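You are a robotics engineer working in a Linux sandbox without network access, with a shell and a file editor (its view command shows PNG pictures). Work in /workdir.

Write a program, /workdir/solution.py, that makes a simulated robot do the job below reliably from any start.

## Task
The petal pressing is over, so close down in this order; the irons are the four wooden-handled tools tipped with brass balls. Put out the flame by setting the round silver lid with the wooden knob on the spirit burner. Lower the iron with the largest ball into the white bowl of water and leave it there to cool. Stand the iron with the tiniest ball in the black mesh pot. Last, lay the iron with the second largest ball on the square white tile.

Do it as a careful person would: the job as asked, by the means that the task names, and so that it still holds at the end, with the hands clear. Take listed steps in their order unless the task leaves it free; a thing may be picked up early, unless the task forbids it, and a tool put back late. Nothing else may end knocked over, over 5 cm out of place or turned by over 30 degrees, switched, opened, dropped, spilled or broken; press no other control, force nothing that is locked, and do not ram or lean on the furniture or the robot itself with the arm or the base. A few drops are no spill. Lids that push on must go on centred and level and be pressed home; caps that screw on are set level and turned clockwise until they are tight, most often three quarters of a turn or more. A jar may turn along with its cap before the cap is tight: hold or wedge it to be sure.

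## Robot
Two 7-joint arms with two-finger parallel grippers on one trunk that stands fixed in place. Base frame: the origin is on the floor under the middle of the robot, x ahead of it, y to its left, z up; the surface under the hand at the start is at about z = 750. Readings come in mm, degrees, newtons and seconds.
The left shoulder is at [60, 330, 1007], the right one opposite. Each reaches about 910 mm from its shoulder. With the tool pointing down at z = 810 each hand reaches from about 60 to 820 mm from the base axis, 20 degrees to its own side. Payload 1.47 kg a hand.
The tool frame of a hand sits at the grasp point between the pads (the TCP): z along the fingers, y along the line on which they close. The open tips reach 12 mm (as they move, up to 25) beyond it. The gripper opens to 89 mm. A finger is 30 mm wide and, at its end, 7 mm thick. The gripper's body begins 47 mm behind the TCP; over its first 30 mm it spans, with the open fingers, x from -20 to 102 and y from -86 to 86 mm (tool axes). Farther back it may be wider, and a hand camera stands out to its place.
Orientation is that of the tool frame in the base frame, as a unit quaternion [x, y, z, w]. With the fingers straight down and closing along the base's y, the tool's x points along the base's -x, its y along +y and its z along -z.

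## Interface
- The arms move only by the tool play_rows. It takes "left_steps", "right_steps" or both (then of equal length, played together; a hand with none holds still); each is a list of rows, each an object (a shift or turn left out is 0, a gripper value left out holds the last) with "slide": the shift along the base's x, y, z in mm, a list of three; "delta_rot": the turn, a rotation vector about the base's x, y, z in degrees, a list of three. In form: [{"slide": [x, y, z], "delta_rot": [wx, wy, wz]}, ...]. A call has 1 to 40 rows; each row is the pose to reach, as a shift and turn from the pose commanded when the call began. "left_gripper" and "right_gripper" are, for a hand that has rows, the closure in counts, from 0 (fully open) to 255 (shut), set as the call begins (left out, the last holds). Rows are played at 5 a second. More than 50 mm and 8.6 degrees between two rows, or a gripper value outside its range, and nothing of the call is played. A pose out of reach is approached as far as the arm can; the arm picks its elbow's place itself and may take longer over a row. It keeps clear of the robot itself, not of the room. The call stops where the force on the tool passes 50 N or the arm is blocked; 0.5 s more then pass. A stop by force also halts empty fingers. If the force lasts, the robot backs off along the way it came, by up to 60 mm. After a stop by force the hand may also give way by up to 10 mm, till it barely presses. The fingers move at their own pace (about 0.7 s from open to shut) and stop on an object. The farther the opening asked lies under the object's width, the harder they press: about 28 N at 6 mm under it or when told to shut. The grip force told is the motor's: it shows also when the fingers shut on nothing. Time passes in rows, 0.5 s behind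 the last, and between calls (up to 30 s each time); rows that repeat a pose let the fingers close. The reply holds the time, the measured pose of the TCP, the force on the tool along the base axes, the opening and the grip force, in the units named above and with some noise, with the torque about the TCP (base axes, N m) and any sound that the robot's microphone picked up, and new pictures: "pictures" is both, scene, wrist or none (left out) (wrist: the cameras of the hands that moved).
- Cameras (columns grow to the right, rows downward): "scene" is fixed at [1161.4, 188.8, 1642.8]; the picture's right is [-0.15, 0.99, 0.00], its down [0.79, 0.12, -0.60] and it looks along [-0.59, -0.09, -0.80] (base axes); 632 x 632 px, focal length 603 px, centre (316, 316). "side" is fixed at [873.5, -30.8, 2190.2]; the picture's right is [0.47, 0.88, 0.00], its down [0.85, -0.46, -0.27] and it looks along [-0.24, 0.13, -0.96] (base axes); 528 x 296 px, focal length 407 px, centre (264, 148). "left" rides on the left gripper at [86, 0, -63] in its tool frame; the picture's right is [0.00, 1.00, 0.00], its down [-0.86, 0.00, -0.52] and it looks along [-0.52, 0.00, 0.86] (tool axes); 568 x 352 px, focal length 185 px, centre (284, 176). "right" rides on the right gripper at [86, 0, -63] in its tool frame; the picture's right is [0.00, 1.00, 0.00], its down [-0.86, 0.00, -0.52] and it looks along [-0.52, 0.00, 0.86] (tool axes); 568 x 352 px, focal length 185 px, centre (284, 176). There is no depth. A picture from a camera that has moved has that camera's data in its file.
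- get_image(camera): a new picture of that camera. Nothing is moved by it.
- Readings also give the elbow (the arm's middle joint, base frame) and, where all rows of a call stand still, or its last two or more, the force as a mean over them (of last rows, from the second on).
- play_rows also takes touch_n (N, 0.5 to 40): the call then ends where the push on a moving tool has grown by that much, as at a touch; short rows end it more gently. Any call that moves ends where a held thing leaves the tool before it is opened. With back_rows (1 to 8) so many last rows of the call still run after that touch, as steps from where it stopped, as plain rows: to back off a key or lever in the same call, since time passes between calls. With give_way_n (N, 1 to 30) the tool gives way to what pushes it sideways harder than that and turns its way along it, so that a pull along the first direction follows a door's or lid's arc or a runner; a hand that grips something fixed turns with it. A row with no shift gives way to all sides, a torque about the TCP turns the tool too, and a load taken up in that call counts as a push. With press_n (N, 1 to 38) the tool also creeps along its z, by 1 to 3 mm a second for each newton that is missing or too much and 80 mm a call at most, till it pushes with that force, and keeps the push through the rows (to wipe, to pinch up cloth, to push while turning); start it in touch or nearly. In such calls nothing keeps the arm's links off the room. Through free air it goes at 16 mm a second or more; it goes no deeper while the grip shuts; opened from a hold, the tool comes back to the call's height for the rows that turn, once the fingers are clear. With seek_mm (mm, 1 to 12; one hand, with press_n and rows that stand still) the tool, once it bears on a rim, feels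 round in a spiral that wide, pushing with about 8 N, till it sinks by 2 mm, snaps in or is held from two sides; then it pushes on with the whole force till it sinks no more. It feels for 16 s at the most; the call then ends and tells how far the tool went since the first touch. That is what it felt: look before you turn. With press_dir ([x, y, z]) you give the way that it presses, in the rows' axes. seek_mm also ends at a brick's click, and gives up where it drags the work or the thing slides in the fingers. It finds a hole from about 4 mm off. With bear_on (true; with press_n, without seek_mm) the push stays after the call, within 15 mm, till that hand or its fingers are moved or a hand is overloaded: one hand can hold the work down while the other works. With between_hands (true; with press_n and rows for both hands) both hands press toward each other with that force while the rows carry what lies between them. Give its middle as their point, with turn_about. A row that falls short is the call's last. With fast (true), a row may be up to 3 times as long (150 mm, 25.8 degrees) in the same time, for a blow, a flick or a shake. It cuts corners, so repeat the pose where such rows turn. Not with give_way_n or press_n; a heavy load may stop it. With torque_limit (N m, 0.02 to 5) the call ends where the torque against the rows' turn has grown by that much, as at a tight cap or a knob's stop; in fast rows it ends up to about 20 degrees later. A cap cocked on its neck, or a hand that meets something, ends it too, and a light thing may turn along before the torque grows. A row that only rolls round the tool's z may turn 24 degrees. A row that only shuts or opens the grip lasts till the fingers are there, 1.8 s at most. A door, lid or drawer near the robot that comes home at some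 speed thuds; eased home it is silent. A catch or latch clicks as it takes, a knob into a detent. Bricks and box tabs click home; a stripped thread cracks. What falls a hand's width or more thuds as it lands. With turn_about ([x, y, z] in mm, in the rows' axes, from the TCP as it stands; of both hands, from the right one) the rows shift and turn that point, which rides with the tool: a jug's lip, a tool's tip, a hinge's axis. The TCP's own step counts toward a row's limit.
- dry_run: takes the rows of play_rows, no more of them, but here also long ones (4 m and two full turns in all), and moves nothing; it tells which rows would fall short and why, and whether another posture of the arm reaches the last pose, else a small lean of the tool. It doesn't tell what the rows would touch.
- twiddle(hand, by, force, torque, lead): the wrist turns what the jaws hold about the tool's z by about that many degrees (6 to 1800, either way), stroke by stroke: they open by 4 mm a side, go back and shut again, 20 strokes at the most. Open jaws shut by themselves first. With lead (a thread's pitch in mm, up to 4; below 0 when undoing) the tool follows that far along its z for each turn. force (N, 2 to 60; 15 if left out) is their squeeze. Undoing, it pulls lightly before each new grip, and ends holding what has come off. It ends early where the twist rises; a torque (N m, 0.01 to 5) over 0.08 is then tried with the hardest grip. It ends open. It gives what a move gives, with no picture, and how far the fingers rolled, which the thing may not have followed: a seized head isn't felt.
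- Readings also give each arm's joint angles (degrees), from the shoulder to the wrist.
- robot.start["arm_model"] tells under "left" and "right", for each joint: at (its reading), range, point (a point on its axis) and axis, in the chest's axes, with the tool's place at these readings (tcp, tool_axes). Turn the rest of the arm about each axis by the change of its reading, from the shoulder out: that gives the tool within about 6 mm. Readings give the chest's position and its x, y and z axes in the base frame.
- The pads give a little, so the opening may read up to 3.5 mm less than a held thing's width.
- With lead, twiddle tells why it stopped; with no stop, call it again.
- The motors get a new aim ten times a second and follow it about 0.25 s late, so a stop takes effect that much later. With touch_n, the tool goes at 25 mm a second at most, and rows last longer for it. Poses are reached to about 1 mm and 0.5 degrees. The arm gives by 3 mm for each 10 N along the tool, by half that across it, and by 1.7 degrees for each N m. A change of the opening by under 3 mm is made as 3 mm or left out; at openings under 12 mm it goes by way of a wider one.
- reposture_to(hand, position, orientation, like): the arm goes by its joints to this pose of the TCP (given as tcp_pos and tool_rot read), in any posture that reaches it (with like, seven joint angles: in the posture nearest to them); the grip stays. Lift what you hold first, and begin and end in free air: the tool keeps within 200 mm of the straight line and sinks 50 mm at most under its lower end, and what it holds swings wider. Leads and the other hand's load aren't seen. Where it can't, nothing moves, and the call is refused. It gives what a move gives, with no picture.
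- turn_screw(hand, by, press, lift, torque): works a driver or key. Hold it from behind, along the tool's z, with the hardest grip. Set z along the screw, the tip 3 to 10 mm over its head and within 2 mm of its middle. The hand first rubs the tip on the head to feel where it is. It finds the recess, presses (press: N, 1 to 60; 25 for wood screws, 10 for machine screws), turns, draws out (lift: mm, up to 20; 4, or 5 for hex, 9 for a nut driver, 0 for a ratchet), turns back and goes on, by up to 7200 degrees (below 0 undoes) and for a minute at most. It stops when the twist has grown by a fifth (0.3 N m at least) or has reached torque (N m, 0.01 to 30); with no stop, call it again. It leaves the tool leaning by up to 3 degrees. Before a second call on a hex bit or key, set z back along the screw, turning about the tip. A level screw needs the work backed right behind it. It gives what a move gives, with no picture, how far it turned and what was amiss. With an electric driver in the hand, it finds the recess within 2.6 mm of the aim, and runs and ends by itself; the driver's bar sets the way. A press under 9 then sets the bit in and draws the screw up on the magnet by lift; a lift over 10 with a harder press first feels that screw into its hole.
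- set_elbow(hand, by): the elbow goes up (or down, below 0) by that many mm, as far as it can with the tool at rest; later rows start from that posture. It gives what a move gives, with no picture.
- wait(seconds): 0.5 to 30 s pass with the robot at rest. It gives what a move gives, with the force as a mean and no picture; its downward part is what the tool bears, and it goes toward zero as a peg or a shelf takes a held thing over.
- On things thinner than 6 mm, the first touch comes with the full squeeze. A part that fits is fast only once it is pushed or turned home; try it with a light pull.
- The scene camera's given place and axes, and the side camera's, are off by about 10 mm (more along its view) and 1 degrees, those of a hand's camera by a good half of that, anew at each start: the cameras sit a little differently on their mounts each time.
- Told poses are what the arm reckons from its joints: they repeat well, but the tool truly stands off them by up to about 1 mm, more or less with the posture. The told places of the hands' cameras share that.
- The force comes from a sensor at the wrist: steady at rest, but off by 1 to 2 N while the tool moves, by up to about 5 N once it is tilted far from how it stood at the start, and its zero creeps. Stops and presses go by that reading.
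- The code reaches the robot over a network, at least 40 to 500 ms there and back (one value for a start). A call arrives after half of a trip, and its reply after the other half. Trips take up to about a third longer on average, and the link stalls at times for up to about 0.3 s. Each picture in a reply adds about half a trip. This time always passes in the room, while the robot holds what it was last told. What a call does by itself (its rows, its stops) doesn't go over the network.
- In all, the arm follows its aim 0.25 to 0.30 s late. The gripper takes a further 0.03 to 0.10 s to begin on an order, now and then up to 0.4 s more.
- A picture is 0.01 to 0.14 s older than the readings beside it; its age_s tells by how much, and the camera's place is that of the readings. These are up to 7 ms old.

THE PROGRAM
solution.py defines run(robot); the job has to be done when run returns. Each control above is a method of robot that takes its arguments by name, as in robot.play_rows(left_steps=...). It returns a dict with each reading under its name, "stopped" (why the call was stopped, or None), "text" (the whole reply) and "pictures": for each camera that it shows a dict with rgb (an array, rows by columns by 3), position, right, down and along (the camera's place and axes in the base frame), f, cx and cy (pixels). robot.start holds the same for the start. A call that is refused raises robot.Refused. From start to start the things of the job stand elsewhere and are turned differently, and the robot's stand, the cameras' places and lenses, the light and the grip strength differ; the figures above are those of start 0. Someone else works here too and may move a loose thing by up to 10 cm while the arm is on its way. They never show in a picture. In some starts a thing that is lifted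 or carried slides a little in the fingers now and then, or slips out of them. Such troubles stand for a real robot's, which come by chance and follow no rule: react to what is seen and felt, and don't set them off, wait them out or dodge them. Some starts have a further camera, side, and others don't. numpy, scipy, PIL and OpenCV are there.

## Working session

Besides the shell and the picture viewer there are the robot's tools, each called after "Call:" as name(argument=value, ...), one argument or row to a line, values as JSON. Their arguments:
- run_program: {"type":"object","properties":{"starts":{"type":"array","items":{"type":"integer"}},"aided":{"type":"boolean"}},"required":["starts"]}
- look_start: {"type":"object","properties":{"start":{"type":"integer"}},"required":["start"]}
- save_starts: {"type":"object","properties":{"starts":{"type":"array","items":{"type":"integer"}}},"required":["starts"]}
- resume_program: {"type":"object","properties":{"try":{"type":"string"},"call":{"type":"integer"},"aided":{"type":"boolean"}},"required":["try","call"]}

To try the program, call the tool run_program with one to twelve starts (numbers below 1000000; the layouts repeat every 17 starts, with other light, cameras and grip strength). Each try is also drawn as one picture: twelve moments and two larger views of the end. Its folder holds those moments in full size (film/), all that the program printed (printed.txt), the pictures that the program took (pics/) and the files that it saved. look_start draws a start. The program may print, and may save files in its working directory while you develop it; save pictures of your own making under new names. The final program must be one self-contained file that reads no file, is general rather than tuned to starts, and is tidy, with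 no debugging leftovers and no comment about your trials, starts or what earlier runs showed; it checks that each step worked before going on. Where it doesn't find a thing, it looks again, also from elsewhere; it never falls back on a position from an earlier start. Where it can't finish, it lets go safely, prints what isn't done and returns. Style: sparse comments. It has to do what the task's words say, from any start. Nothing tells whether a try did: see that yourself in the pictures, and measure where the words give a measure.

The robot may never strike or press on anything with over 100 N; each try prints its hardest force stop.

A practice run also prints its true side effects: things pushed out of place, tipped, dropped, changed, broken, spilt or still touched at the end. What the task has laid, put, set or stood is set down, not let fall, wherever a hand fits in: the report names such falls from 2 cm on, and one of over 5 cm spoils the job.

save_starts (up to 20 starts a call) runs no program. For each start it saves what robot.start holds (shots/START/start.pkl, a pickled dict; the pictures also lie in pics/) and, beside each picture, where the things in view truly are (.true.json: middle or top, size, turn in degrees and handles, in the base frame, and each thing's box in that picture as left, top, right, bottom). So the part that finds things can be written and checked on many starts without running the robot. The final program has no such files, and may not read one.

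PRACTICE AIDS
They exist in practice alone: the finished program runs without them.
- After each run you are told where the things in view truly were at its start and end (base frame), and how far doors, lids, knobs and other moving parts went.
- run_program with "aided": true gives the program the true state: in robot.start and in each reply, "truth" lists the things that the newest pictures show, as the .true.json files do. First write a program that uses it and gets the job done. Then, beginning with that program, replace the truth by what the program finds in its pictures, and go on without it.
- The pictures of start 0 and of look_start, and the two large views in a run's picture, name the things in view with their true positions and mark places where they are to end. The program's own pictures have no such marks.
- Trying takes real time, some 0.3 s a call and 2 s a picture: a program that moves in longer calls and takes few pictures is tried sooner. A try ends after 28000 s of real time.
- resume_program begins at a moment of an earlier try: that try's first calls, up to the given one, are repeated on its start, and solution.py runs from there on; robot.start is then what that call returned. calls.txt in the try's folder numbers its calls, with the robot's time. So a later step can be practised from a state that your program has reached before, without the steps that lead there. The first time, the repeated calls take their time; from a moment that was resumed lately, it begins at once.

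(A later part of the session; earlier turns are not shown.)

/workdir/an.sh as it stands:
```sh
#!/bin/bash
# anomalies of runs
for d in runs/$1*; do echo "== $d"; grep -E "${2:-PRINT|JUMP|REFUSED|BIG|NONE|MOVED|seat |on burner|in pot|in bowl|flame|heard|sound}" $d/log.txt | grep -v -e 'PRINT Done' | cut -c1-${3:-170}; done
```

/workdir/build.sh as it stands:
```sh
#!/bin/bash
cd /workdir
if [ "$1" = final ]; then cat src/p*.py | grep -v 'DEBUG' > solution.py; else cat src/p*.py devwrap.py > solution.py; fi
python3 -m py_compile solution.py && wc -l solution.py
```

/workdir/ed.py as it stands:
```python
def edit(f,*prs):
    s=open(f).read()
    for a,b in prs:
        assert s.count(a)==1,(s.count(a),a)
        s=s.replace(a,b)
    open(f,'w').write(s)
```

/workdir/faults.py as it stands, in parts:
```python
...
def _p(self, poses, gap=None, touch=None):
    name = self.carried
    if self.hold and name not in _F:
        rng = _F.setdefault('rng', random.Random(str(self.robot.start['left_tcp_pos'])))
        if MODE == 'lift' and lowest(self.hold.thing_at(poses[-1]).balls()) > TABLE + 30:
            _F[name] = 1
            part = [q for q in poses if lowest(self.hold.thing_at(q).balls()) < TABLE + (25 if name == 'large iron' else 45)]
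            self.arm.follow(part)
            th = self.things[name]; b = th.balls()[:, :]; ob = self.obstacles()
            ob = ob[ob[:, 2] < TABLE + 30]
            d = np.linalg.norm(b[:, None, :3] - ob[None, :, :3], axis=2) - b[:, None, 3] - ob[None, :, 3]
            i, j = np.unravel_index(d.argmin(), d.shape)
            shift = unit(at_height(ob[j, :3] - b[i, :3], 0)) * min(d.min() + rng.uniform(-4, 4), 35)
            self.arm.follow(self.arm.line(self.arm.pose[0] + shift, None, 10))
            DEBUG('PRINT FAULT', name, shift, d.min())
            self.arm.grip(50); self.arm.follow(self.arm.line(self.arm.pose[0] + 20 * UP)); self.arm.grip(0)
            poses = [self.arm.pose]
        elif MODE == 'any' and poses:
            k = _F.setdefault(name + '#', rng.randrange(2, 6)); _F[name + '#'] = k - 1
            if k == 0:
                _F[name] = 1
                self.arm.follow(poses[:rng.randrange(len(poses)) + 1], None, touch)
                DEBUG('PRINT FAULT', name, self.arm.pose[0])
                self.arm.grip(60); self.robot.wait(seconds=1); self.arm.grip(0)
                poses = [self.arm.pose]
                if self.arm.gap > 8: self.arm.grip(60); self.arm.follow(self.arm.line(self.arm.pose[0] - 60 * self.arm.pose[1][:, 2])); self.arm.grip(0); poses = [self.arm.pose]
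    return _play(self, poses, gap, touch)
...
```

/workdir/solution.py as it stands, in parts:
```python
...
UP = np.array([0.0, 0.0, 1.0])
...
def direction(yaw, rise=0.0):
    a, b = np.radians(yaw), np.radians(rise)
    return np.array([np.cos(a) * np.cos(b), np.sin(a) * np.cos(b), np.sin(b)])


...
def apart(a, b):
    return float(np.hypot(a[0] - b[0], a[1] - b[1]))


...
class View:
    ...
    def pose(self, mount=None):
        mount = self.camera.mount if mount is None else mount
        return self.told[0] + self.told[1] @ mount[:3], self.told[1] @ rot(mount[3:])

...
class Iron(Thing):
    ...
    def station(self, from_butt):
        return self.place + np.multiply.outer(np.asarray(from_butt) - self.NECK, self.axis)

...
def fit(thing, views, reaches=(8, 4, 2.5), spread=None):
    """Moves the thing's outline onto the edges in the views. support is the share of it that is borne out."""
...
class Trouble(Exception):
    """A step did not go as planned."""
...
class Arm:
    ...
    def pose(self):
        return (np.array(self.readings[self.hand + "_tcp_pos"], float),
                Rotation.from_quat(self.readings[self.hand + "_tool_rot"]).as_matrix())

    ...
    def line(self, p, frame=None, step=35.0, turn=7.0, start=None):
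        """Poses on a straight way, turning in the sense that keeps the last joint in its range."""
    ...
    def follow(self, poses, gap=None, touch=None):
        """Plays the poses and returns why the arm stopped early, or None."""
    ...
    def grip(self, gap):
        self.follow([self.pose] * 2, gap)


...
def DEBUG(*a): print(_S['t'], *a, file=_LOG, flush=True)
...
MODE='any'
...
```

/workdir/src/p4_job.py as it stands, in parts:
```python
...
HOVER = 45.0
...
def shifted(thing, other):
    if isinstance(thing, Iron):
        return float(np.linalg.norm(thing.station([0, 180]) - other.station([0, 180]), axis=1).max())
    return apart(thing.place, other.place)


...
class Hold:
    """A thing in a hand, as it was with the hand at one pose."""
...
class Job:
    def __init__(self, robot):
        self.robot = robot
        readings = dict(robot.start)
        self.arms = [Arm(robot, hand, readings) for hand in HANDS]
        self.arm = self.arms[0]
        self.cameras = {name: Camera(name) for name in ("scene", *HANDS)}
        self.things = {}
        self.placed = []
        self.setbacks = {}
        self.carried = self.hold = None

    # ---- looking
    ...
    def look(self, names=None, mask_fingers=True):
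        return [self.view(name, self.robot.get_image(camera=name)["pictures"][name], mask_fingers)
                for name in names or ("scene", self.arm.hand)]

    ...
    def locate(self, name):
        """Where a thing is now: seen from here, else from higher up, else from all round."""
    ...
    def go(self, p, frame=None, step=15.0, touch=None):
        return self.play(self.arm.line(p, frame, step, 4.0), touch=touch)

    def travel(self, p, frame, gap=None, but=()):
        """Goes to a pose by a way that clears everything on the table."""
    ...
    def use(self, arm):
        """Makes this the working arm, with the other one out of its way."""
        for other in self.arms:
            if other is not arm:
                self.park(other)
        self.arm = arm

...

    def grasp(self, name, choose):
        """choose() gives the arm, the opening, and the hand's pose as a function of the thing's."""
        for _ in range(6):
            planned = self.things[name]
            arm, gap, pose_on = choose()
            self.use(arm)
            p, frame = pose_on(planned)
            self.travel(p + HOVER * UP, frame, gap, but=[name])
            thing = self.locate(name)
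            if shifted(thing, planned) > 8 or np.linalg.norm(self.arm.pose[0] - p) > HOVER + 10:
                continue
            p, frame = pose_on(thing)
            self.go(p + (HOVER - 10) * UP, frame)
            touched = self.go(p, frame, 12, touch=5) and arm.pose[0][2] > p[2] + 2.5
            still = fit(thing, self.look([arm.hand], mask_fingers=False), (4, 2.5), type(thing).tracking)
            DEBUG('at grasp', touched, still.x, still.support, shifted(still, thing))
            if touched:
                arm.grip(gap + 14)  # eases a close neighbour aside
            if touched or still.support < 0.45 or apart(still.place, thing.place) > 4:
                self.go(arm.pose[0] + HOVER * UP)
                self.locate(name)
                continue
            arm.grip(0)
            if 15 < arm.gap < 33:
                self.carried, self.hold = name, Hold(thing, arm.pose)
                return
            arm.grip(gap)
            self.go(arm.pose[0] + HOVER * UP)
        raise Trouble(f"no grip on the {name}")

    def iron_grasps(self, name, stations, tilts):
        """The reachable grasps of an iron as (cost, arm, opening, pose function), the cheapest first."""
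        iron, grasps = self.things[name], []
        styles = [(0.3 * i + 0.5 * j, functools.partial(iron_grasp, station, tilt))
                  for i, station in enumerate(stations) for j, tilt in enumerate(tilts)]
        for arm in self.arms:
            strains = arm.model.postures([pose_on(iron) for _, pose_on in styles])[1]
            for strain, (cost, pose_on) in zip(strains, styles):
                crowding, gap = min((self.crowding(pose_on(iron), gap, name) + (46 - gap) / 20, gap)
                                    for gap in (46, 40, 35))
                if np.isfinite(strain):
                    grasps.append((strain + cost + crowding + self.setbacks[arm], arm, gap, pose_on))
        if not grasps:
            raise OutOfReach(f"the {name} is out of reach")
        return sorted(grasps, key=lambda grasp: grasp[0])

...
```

View /workdir/v/a.png

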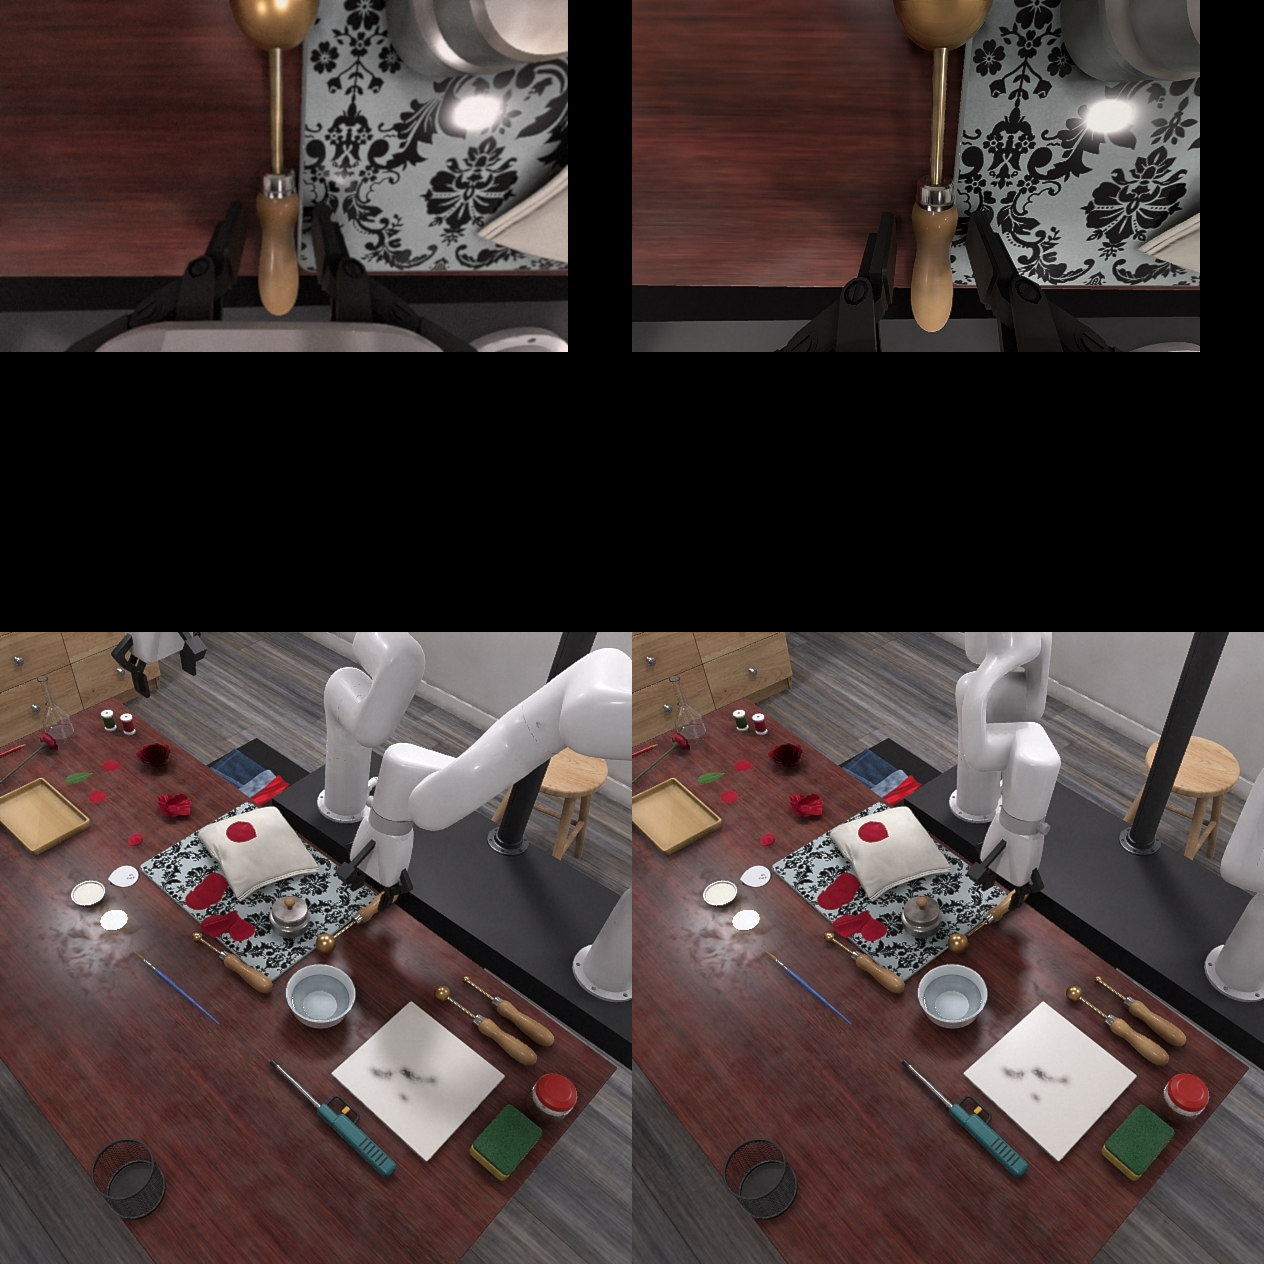

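```bash
cd /workdir && python3 - <<'E'
from ed import edit
s=open('src/p4_job.py').read()
a=s.index('    def grasp(self, name, choose):'); b=s.index('    def iron_grasps(')
new='''    def grasp(self, name, choose):
        """choose() gives the arm, the opening, and the hand's pose as a function of the thing's."""
        self.ledge, was_blocked = 0.0, False
        for _ in range(8):
            planned = self.things[name]
            arm, gap, pose_on = choose()
            self.use(arm)
            p, frame = pose_on(planned)
            self.travel(p + HOVER * UP, frame, gap, but=[name])
            thing = self.locate(name)
            if shifted(thing, planned) > 8 or np.linalg.norm(self.arm.pose[0] - p) > HOVER + 10:
                continue
            p, frame = pose_on(thing)
            self.go(p + (HOVER - 10) * UP, frame)
            self.go(p + self.ledge * UP, frame, 12, touch=5)
            height = arm.pose[0][2] - p[2]
            still = fit(thing, self.look([arm.hand], mask_fingers=False), (4, 2.5), type(thing).tracking)
            DEBUG('at grasp', height > self.ledge + 2, round(height, 1), still.x, still.support, shifted(still, thing))
            if height > self.ledge + 2:
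                # Spreading the fingers eases a close neighbour aside; a low edge that stays is gripped over.
                arm.grip(gap + 14)
                self.ledge = height + 2.5 if was_blocked and height < 6 else 0.0
                was_blocked = True
            elif still.support > 0.45 and apart(still.place, thing.place) < 4:
                arm.grip(0)
                if 15 < arm.gap < 33:
                    self.carried, self.hold = name, Hold(thing, arm.pose)
                    return
                arm.grip(gap)
            self.go(p + HOVER * UP)
            self.locate(name)
        raise Trouble(f"no grip on the {name}")

'''
open('src/p4_job.py','w').write(s[:a]+new+s[b:])
edit('src/p4_job.py',("styles = [(0.3 * i + 0.5 * j, functools","styles = [(0.3 * i + 0.5 * j + self.ledge * tilt / 40, functools"),
("        self.setbacks = {}\n","        self.setbacks = {}\n        self.ledge = 0.0\n"))
edit('faults.py',("        if MODE == 'lift' and","""        if name == 'medium iron' and LEDGE:
            _F[name] = 1
            tile, th = self.things['tile'], self.things[name]
            n = max((direction(tile.x[3] + 90 * i) for i in range(4)), key=lambda n: n @ (th.station(30) - tile.place))
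            shift = -n * (n @ (th.station(30) - tile.place) - 100 - rng.uniform(15, 22))
            p = self.arm.pose[0]
            for q in (p + 10 * UP, p + shift + 10 * UP, p + shift + 7.5 * UP): self.arm.follow(self.arm.line(q, None, 10))
            DEBUG('PRINT FAULT', name, shift)
            self.arm.grip(36); self.arm.follow(self.arm.line(self.arm.pose[0] + 50 * UP)); self.arm.grip(0)
            poses = [self.arm.pose]
        elif MODE == 'lift' and"""))
E
./build.sh; (echo "MODE='any'; LEDGE=1"; cat faults.py) >> solution.py; python3 -m py_compile solution.py
```

```text
1617 solution.py
```

Call:
run_program(
  starts=[32,33,34,35],
  aided=true,
)

```text
start 32: the program ran to its end; ended at 320 s after 280 calls; force stops 0; side effects: none; picture: runs/012_start32/film.png
truly, at the start (base frame, mm): snuffer lid middle [372.0, -19.0, 769.0], turned 93.0 degrees; spirit burner middle [440.0, -237.0, 776.0], turned 113.0 degrees; large ball iron middle [319.0, -143.0, 770.0], turned 130.0 degrees; water bowl middle [524.0, -58.0, 778.0], turned 93.0 degrees; tiny ball iron middle [288.0, 159.0, 763.0], turned 92.0 degrees; pen pot middle [850.0, -21.0, 799.0], turned 129.0 degrees; medium ball iron middle [341.0, 153.0, 764.0], turned 93.0 degrees; ceramic tile top [490.0, 141.0, 758.0], turned 93.0 degrees; dial middle [376.0, 311.0, 798.0], turned to 0.0 degrees (shut 0.0, open 355.0); ceramic tile middle [490.0, 141.0, 754.0], turned 93.0 degrees; kitchen timer middle [376.0, 311.0, 767.0], turned 93.0 degrees; silk petal middle [519.0, -281.0, 757.0], its own corners [[540.0, -295.0, 758.0], [542.0, -269.0, 757.0], [501.0, -264.0, 757.0], [504.0, -311.0, 760.0]], 100% lying open; glass board middle [417.0, -363.0, 753.0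], turned 93.0 degrees; sponge middle [478.0, 306.0, 766.0]; silk petal middle [522.0, -313.0, 756.0], its own corners [[541.0, -328.0, 756.0], [542.0, -294.0, 756.0], [510.0, -296.0, 757.0], [497.0, -330.0, 757.0]], 100% lying open; silk petal middle [380.0, -459.0, 798.0], its own corners [[403.0, -478.0, 797.0], [401.0, -435.0, 799.0], [365.0, -424.0, 801.0], [363.0, -489.0, 797.0]], 100% lying open
truly, at the end (base frame, mm): snuffer lid middle [437.0, -238.0, 801.0], turned 100.0 degrees; spirit burner middle [440.0, -237.0, 776.0], turned 113.0 degrees; large ball iron middle [461.0, -95.0, 822.0], turned -149.0 degrees; water bowl middle [524.0, -58.0, 778.0], turned 93.0 degrees; tiny ball iron middle [838.0, -2.0, 843.0], turned 116.0 degrees; pen pot middle [850.0, -21.0, 799.0], turned 129.0 degrees; medium ball iron middle [491.0, 140.0, 772.0], turned 138.0 degrees; ceramic tile top [490.0, 141.0, 758.0], turned 93.0 degrees; silk petal middle [380.0, -460.0, 798.0], its own corners [[403.0, -478.0, 797.0], [401.0, -435.0, 799.0], [365.0, -424.0, 801.0], [363.0, -489.0, 797.0]], 100% lying open; pressing cushion middle [364.0, -433.0, 775.0]; dial middle [376.0, 311.0, 798.0], turned to 0.0 degrees (shut 0.0, open 355.0); silk petal middle [485.0, -411.0, 757.0], its own corners [[504.0, -430.0, 758.0], [497.0, -389.0, 758.0], [466.0, -390.0, 758.0], [466.0, -440.0, 756.0]], 100% lying open; glass board middle [417.0, -363.0, 753.0], turned 93.0 degrees; kitchen timer middle [376.0, 311.0, 767.0], turned 93.0 degrees; silk petal middle [510.0, -406.0, 757.0], its own corners [[527.0, -427.0, 757.0], [527.0, -387.0, 757.0], [483.0, -383.0, 756.0], [495.0, -424.0, 756.0]], 100% lying open; silk petal middle [512.0, -393.0, 758.0], its own corners [[529.0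, -414.0, 758.0], [525.0, -371.0, 759.0], [481.0, -385.0, 757.0], [495.0, -416.0, 757.0]], 100% lying open
truly, parts that move: dial turns from 0 (shut) to 355 (open) degrees: 0 at the start, 0 to 0 on the way, 0 at the end; lighter trigger slides from 0 (shut) to 8 (open) mm: -0 at the start, -0 to -0 on the way, -0 at the end
lid on the burner: the lid slipped out of the fingers
largest iron into the bowl: the large iron slipped out of the fingers
second largest iron onto the tile: the medium iron slipped out of the fingers
Done.

start 33: the program ran to its end; ended at 313 s after 296 calls; force stops 0; side effects: none; picture: runs/012_start33/film.png
truly, at the start (base frame, mm): snuffer lid middle [347.0, 61.0, 769.0], turned 89.0 degrees; spirit burner middle [401.0, -160.0, 776.0], turned 109.0 degrees; large ball iron middle [286.0, -58.0, 770.0], turned 127.0 degrees; water bowl middle [496.0, 14.0, 778.0], turned 89.0 degrees; tiny ball iron middle [273.0, 245.0, 763.0], turned 88.0 degrees; pen pot middle [902.0, 40.0, 799.0], turned -173.0 degrees; medium ball iron middle [327.0, 235.0, 764.0], turned 90.0 degrees; ceramic tile top [475.0, 214.0, 758.0], turned 89.0 degrees; dial middle [371.0, 391.0, 798.0], turned to 0.0 degrees (shut 0.0, open 355.0); ceramic tile middle [475.0, 214.0, 754.0], turned 89.0 degrees; kitchen timer middle [371.0, 391.0, 767.0], turned 89.0 degrees; sponge middle [472.0, 379.0, 766.0]; lighter trigger middle [604.0, 174.0, 760.0], slid to -0.0 (shut 0.0, open 8.0); long lighter middle [613.0, 159.0, 760.0], turned 89.0 degrees; silk petal middle [477.0, -209.0, 757.0], its own corners [[497.0, -224.0, 758.0], [501.0, -198.0, 757.0], [460.0, -191.0, 757.0], [460.0, -237.0, 760.0]], 100% lying open; silk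 petal middle [479.0, -241.0, 756.0], its own corners [[497.0, -257.0, 756.0], [499.0, -223.0, 756.0], [467.0, -223.0, 757.0], [452.0, -256.0, 757.0]], 100% lying open
truly, at the end (base frame, mm): snuffer lid middle [400.0, -161.0, 801.0], turned 90.0 degrees; spirit burner middle [401.0, -160.0, 776.0], turned 109.0 degrees; large ball iron middle [432.0, -22.0, 822.0], turned -150.0 degrees; water bowl middle [496.0, 14.0, 778.0], turned 89.0 degrees; tiny ball iron middle [883.0, 35.0, 835.0], turned 173.0 degrees; pen pot middle [899.0, 41.0, 799.0], turned -172.0 degrees; medium ball iron middle [475.0, 213.0, 772.0], turned 134.0 degrees; ceramic tile top [475.0, 214.0, 758.0], turned 89.0 degrees; dial middle [371.0, 391.0, 798.0], turned to 0.0 degrees (shut 0.0, open 355.0); silk petal middle [328.0, -378.0, 798.0], its own corners [[349.0, -398.0, 797.0], [350.0, -355.0, 799.0], [314.0, -342.0, 801.0], [308.0, -407.0, 797.0]], 100% lying open; kitchen timer middle [371.0, 391.0, 767.0], turned 89.0 degrees; pressing cushion middle [313.0, -351.0, 775.0]; cupped petal middle [341.0, -569.0, 762.0], its own corners [[366.0, -586.0, 765.0], [360.0, -539.0, 764.0], [318.0, -558.0, 762.0], [317.0, -579.0, 772.0]], 96% lying open; sponge middle [472.0, 379.0, 766.0]; cupped petal middle [362.0, -575.0, 757.0], its own corners [[377.0, -593.0, 762.0], [375.0, -541.0, 766.0], [343.0, -559.0, 756.0], [339.0, -595.0, 759.0]], 100% lying open; cupped petal middle [358.0, -583.0, 757.0], its own corners [[373.0, -603.0, 766.0], [382.0, -550.0, 768.0], [341.0, -566.0, 754.0], [338.0, -598.0, 761.0]], 100% lying open
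truly, parts that move: dial turns from 0 (shut) to 355 (open) degrees: 0 at the start, 0 to 0 on the way, 0 at the end; lighter trigger slides from 0 (shut) to 8 (open) mm: -0 at the start, -0 to -0 on the way, -0 at the end
largest iron into the bowl: the large iron slipped out of the fingers
largest iron into the bowl: the large iron slipped out of the fingers
tiniest iron into the pot: the tiny iron slipped out of the fingers
second largest iron onto the tile: the medium iron slipped out of the fingers
Done.

start 34: the program ran to its end; ended at 298 s after 264 calls; force stops 0; side effects: none; picture: runs/012_start34/film.png
truly, at the start (base frame, mm): snuffer lid middle [370.0, 79.0, 769.0], turned 94.0 degrees; spirit burner middle [444.0, -136.0, 776.0], turned 114.0 degrees; large ball iron middle [321.0, -46.0, 770.0], turned 132.0 degrees; water bowl middle [523.0, 46.0, 778.0], turned 94.0 degrees; tiny ball iron middle [279.0, 255.0, 763.0], turned 94.0 degrees; pen pot middle [919.0, 210.0, 799.0], turned -167.0 degrees; medium ball iron middle [333.0, 250.0, 764.0], turned 95.0 degrees; ceramic tile top [482.0, 243.0, 758.0], turned 94.0 degrees; silk petal middle [525.0, -178.0, 757.0], its own corners [[546.0, -190.0, 758.0], [548.0, -165.0, 757.0], [507.0, -161.0, 757.0], [511.0, -208.0, 760.0]], 100% lying open; silk petal middle [529.0, -209.0, 756.0], its own corners [[549.0, -224.0, 756.0], [548.0, -190.0, 756.0], [516.0, -192.0, 757.0], [505.0, -227.0, 757.0]], 100% lying open; small ball iron middle [585.0, -130.0, 763.0], turned 100.0 degrees; silk petal middle [555.0, -218.0, 759.0], its own corners [[573.0, -236.0, 757.0], [575.0, -198.0, 757.0], [531.0, -209.0, 761.0], [542.0, -237.0, 757.0]], 100% lying open; dial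 middle [362.0, 410.0, 798.0], turned to 0.0 degrees (shut 0.0, open 355.0); glass board middle [426.0, -262.0, 753.0], turned 94.0 degrees; silk petal middle [558.0, -222.0, 756.0], its own corners [[576.0, -241.0, 756.0], [576.0, -198.0, 756.0], [535.0, -204.0, 757.0], [539.0, -241.0, 756.0]], 100% lying open; silk petal middle [521.0, -290.0, 758.0], its own corners [[539.0, -310.0, 758.0], [534.0, -267.0, 759.0], [490.0, -283.0, 757.0], [506.0, -313.0, 757.0]], 100% lying open
truly, at the end (base frame, mm): snuffer lid middle [444.0, -137.0, 801.0], turned 96.0 degrees; spirit burner middle [444.0, -136.0, 776.0], turned 114.0 degrees; large ball iron middle [459.0, 9.0, 823.0], turned -151.0 degrees; water bowl middle [523.0, 46.0, 778.0], turned 94.0 degrees; tiny ball iron middle [926.0, 226.0, 834.0], turned 80.0 degrees; pen pot middle [920.0, 211.0, 799.0], turned -167.0 degrees; medium ball iron middle [483.0, 242.0, 772.0], turned 50.0 degrees; ceramic tile top [482.0, 243.0, 758.0], turned 94.0 degrees; dial middle [362.0, 410.0, 798.0], turned to 0.0 degrees (shut 0.0, open 355.0); silk petal middle [392.0, -360.0, 798.0], its own corners [[415.0, -378.0, 797.0], [412.0, -335.0, 799.0], [376.0, -326.0, 801.0], [376.0, -391.0, 797.0]], 100% lying open; kitchen timer middle [362.0, 410.0, 767.0], turned 94.0 degrees; sponge middle [465.0, 408.0, 766.0]; pressing cushion middle [375.0, -334.0, 775.0]; cupped petal middle [423.0, -549.0, 762.0], its own corners [[450.0, -564.0, 765.0], [440.0, -518.0, 764.0], [400.0, -540.0, 762.0], [401.0, -561.0, 772.0]], 96% lying open; cupped petal middle [445.0, -552.0, 757.0], its own corners [[462.0, -569.0, 762.0], [455.0, -518.0, 766.0], [425.0, -538.0, 756.0], [425.0, -575.0, 759.0]], 100% lying open; cupped petal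 middle [436.0, -567.0, 758.0], its own corners [[446.0, -584.0, 770.0], [456.0, -548.0, 758.0], [419.0, -555.0, 756.0], [430.0, -590.0, 766.0]], 99% lying open
truly, parts that move: dial turns from 0 (shut) to 355 (open) degrees: 0 at the start, 0 to 0 on the way, 0 at the end; lighter trigger slides from 0 (shut) to 8 (open) mm: -0 at the start, -0 to -0 on the way, -0 at the end
lid on the burner: the lid slipped out of the fingers
largest iron into the bowl: the large iron slipped out of the fingers
tiniest iron into the pot: the tiny iron slipped out of the fingers
second largest iron onto the tile: the medium iron slipped out of the fingers
Done.

start 35: the program ran to its end; ended at 350 s after 301 calls; force stops 0; side effects: none; picture: runs/012_start35/film.png
truly, at the start (base frame, mm): snuffer lid middle [357.0, -18.0, 769.0], turned 95.0 degrees; spirit burner middle [434.0, -233.0, 776.0], turned 115.0 degrees; large ball iron middle [310.0, -144.0, 770.0], turned 133.0 degrees; water bowl middle [510.0, -50.0, 778.0], turned 95.0 degrees; tiny ball iron middle [264.0, 156.0, 763.0], turned 94.0 degrees; pen pot middle [801.0, 167.0, 799.0], turned -17.0 degrees; medium ball iron middle [318.0, 152.0, 764.0], turned 96.0 degrees; ceramic tile top [468.0, 147.0, 758.0], turned 95.0 degrees; dial middle [345.0, 312.0, 798.0], turned to 0.0 degrees (shut 0.0, open 355.0); ceramic tile middle [468.0, 147.0, 754.0], turned 95.0 degrees; sponge middle [448.0, 311.0, 766.0]; kitchen timer middle [345.0, 312.0, 767.0], turned 95.0 degrees; lighter trigger middle [601.0, 121.0, 760.0], slid to -0.0 (shut 0.0, open 8.0); long lighter middle [611.0, 107.0, 760.0], turned 95.0 degrees; silk petal middle [515.0, -274.0, 757.0], its own corners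 [[537.0, -286.0, 758.0], [538.0, -260.0, 757.0], [497.0, -257.0, 757.0], [502.0, -303.0, 760.0]], 100% lying open; small ball iron middle [575.0, -225.0, 763.0], turned 100.0 degrees
truly, at the end (base frame, mm): snuffer lid middle [432.0, -232.0, 801.0], turned 96.0 degrees; spirit burner middle [434.0, -233.0, 776.0], turned 115.0 degrees; large ball iron middle [442.0, -87.0, 828.0], turned -151.0 degrees; water bowl middle [510.0, -50.0, 778.0], turned 95.0 degrees; tiny ball iron middle [811.0, 181.0, 835.0], turned 58.0 degrees; pen pot middle [802.0, 168.0, 799.0], turned -17.0 degrees; medium ball iron middle [468.0, 147.0, 772.0], turned 140.0 degrees; ceramic tile top [468.0, 147.0, 758.0], turned 95.0 degrees; silk petal middle [385.0, -458.0, 798.0], its own corners [[408.0, -475.0, 797.0], [404.0, -432.0, 799.0], [368.0, -423.0, 801.0], [369.0, -488.0, 797.0]], 100% lying open; pressing cushion middle [367.0, -432.0, 775.0]; dial middle [345.0, 312.0, 798.0], turned to 0.0 degrees (shut 0.0, open 355.0); silk petal middle [488.0, -405.0, 757.0], its own corners [[507.0, -422.0, 758.0], [498.0, -382.0, 758.0], [468.0, -384.0, 758.0], [470.0, -435.0, 756.0]], 100% lying open; glass board middle [418.0, -359.0, 753.0], turned 95.0 degrees; kitchen timer middle [345.0, 312.0, 767.0], turned 95.0 degrees; silk petal middle [512.0, -398.0, 757.0], its own corners [[530.0, -418.0, 757.0], [528.0, -379.0, 757.0], [484.0, -377.0, 756.0], [498.0, -417.0, 756.0]], 100% lying open; sponge middle [448.0, 311.0, 766.0]
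truly, parts that move: dial turns from 0 (shut) to 355 (open) degrees: 0 at the start, 0 to 0 on the way, 0 at the end; lighter trigger slides from 0 (shut) to 8 (open) mm: -0 at the start, -0 to -0 on the way, -0 at the end
lid on the burner: the lid slipped out of the fingers
largest iron into the bowl: the large iron slipped out of the fingers
tiniest iron into the pot: the tiny iron slipped out of the fingers
second largest iron onto the tile: the medium iron slipped out of the fingers
Done.
```

```bash
cd /workdir && ./an.sh 012 'at grasp|FAULT|REL medium|NONE|in bowl|in pot' 125 | sed 's/_p<//g'
```

```text
== runs/012_start32
59.7 at grasp False -0.4 [374.5 -18.7 784.3   0.    0. ] 0.765625 0.7114614752536849
69.9 PRINT FAULT lid [ 437.1 -238.6  869.4]
96.8 at grasp False 0.2 [ 314.5 -137.8  770.3  310.2    3.6   18.6] 0.96875 2.3342797207088997
106.5 PRINT FAULT large iron [ 347.  -131.2  928.6]
123.1 at grasp False 0.2 [ 317.8 -118.2  770.4  329.9    3.5   18.8] 1.0 2.1203798443625774
148.2 in bowl [454.4 -99.1 824.9  30.5 -35.1  18.8] [523.  -58.7 768.9] 0.86 2.0
171.2 at grasp False 0.4 [288.3 151.7 764.4 271.6  -1.7   4. ] 1.0 1.8055351437085174
200.6 in pot [839.4  -5.1 837.  -62.2 -72.8   4.1] [850.8 -26.7 758.1] 0.95 2.0
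200.6 spot small iron [66, 67, 68] NONE 
214.6 at grasp False -0.6 [342.  156.3 767.4 273.2   1.7  13.1] 0.9791666666666666 3.0562448364313988
219.8 PRINT FAULT medium iron [30.5  1.3 -0. ]
221.0 REL medium iron grip<lift_iron<lay_on_tile [10.2 -0.1 15.6] [ 6.8 -4.4 23.2] at [377.0, 156.0, 764.0]
222.1 REL medium iron lift_iron<lay_on_tile [ 6.8 -4.4 23.2] [-2.3 -4.6 72.2] at [377.0, 156.0, 764.0]
253.9 at grasp True 5.4 [376.1 159.3 764.9 -87.3   0.   13.7] 0.9523809523809523 1.0056990883873829
262.8 at grasp True 5.2 [376.  159.3 764.4 -87.3  -0.5  13.9] 0.9523809523809523 0.3809028414943637
286.2 at grasp False 7.3 [376.3 158.9 764.8 -87.3  -0.3  14. ] 0.8936170212765957 0.46045386754364187
== runs/012_start33
57.6 at grasp False -0.5 [348.3  62.1 783.8   0.    0. ] 0.71875 1.1058531033872738
91.0 at grasp False 0.1 [280.6 -50.3 769.7 306.7   4.6  18.6] 1.0 1.6089120703939932
107.9 at grasp False 0.0 [266.8 -27.3 769.7 305.4   3.9  18.8] 0.9210526315789473 0.474471574507874
116.2 PRINT FAULT large iron [270.  -31.8 932.7]
132.3 at grasp False 0.7 [247.   24.7 764.2 326.8   4.3  18.4] 0.9743589743589743 2.5604918267508054
157.0 in bowl [425.5 -26.3 824.3  29.3 -33.4  18.4] [496.   13.3 771. ] 0.8823529411764706 1.7
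173.5 at grasp False -0.2 [273.9 238.9 763.6 268.1  -1.7   4.1] 0.9 1.3602867621132224
187.9 PRINT FAULT tiny iron [ 865.8   64.4 1014.6]
195.3 in pot [884.   32.6 830.4  -9.2 -59.9   3.9] [924.8  25.9 759. ] 0.9636363636363636 1.1
195.3 spot small iron [72, 73, 74] NONE 
195.3 spot pot [72, 73, 74] NONE 
214.0 at grasp False -0.9 [327.2 239.1 766.  269.8   1.4  13.2] 1.0 2.250473786460276
219.4 PRINT FAULT medium iron [27.1 -0.5 -0. ]
220.6 REL medium iron grip<lift_iron<lay_on_tile [ 9.9 -0.6 15. ] [ 7.8 -0.5 21.9] at [354.0, 236.0, 765.0]
221.6 REL medium iron lift_iron<lay_on_tile [ 7.8 -0.5 21.9] [-0.6 -0.2 71.5] at [354.0, 236.0, 765.0]
251.9 at grasp True 4.9 [354.  238.7 764.8 -90.6   0.4  12.9] 0.94 2.6996806405366005
259.7 at grasp True 5.1 [354.1 239.1 764.7 -90.6   0.5  13.1] 0.94 2.7121930502321496
282.1 at grasp False 7.8 [353.6 239.4 765.2 -90.3   0.8  13.4] 0.9555555555555556 2.3826569310471855
== runs/012_start34
60.0 at grasp False -0.5 [371.3  79.9 783.5   0.    0. ] 0.75 1.4230539376636777
74.8 PRINT FAULT lid [ 441.8 -137.1  834.9]
103.1 at grasp False -0.7 [316.3 -41.  769.8 312.2   3.2  18.8] 1.0 3.1369270726793497
122.0 PRINT FAULT large iron [442.2  -0.1 857.2]
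134.6 in bowl [451.5   5.4 825.7  29.6 -33.8  18.8] [521.8  45.4 771.5] 0.83 2.0
153.0 at grasp False 0.1 [279.2 249.5 763.2 273.6  -1.1   4.4] 0.94 1.3042051525225997
169.1 PRINT FAULT tiny iron [ 909.2  241.9 1021.9]
177.3 in pot [ 924.3  222.8  830.6 -100.2  -57.7    4.3] [916.5 179.3 760.6] 0.7976190476190477 1.68
177.3 spot small iron [58, 59, 60] NONE 
197.1 at grasp False -0.3 [332.1 254.3 765.7 275.2   0.9  13.6] 1.0 2.7057462644504175
203.2 PRINT FAULT medium iron [35.1  2.7 -0. ]
204.6 REL medium iron grip<lift_iron<lay_on_tile [11.4  0.2 16.1] [ 9.3  0.2 23. ] at [367.0, 253.0, 765.0]
205.7 REL medium iron lift_iron<lay_on_tile [ 9.3  0.2 23. ] [ 0.2 -0.7 71.2] at [367.0, 253.0, 765.0]
240.6 at grasp True 5.5 [366.4 256.8 762.2 -86.   -0.4  14. ] 0.82 1.7109723682725035
249.7 at grasp True 5.4 [366.4 256.7 762.2 -85.9  -0.5  14.3] 0.84 1.7029777881700783
259.9 at grasp False 7.1 [366.4 257.  762.8 -86.1  -1.6  14.3] 0.8936170212765957 1.19765967437137
264.0 REL medium iron lift_iron<lay_on_tile [12.3  0.5 18.5] [10.7  0.  23.2] at [367.0, 255.0, 836.0]
282.2 REL medium iron lay_iron<lay_on_tile [ 9.1 -0.1 25.7] [12.  -0.1 22. ] at [481.0, 242.0, 778.0]
== runs/012_start35
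60.9 at grasp False 0.7 [358.7 -17.7 783.8   0.   -0. ] 0.765625 0.8044536933670731
76.9 PRINT FAULT lid [ 432.2 -232.6  830.4]
109.1 at grasp False -0.9 [ 305.  -139.   769.7  312.7    3.5   18.9] 1.0 2.2938968679227565
124.5 PRINT FAULT large iron [431.3 -94.4 904.7]
132.8 in bowl [437.1 -90.6 832.8  28.5 -38.   18.8] [504.5 -54.  772.9] 0.8461538461538461 1.3
174.7 at grasp True 3.6 [288.7  55.2 764.7 270.2  -0.2   3.5] 0.9714285714285714 0.6837519682193305
185.1 at grasp False -0.6 [288.8  55.  764.7 270.2  -0.1   3.8] 0.9428571428571428 0.8002625787113453
203.4 PRINT FAULT tiny iron [808.4 187.9 959.9]
211.6 in pot [ 810.5  179.5  829.7 -121.9  -59.1    3.8] [788.2 143.6 759. ] 0.9836065573770492 1.22
234.8 at grasp True 5.0 [352.9 159.  763.1 275.2  -1.4  14.4] 0.9787234042553191 0.523538548578918
243.9 at grasp True 5.4 [352.7 158.8 763.1 275.2  -1.4  14.4] 1.0 0.5770730637768088
254.4 at grasp False 8.7 [352.4 159.4 763.1 275.2  -1.1  14.5] 0.9302325581395349 1.0749855360638159
259.1 PRINT FAULT medium iron [-5.3 -0.5  0. ]
260.4 REL medium iron grip<lift_iron<lay_on_tile [12.7 -0.5 19.9] [11.7 -0.2 26.7] at [348.0, 156.0, 765.0]
261.6 REL medium iron lift_iron<lay_on_tile [11.7 -0.2 26.7] [10.6 -0.9 76.8] at [348.0, 156.0, 765.0]
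295.9 at grasp True 5.1 [346.6 160.3 765.  -84.4   0.3  13.9] 0.9148936170212766 0.5217649053744825
305.5 at grasp True 4.9 [346.6 160.4 764.9 -84.3   0.2  14. ] 0.9574468085106383 0.43428067012238963
315.9 at grasp False 7.5 [346.7 160.4 765.  -84.4  -0.1  14. ] 0.9302325581395349 0.6225681828043769
```

```bash
cd /workdir && grep JUMP runs/012_start35/log.txt | cut -c1-110; python3 - <<'E'
from ed import edit
edit('src/p4_job.py',("height + 2.5 if was_blocked and height < 6 else 0.0","height + 1.5 if was_blocked and height < 7 else 0.0"))
E
./build.sh; rm runs/010_start2[78]/shots.pkl; rm -r runs/010_start2[78]/pics; df -h . | tail -1
```

```text
148.9 JUMP tiny ball iron [264. 156. 763.] [270. 120. 763.] 94.0 91.0 67
151.8 JUMP tiny ball iron [270. 120. 763.] [289.  61. 763.] 91.0 90.0 146
174.7 JUMP medium ball iron [318. 152. 764.] [354. 155. 765.] 96.0 95.0 140
1617 solution.py
/dev/vda        252G  4.8G   77G   6% /
```

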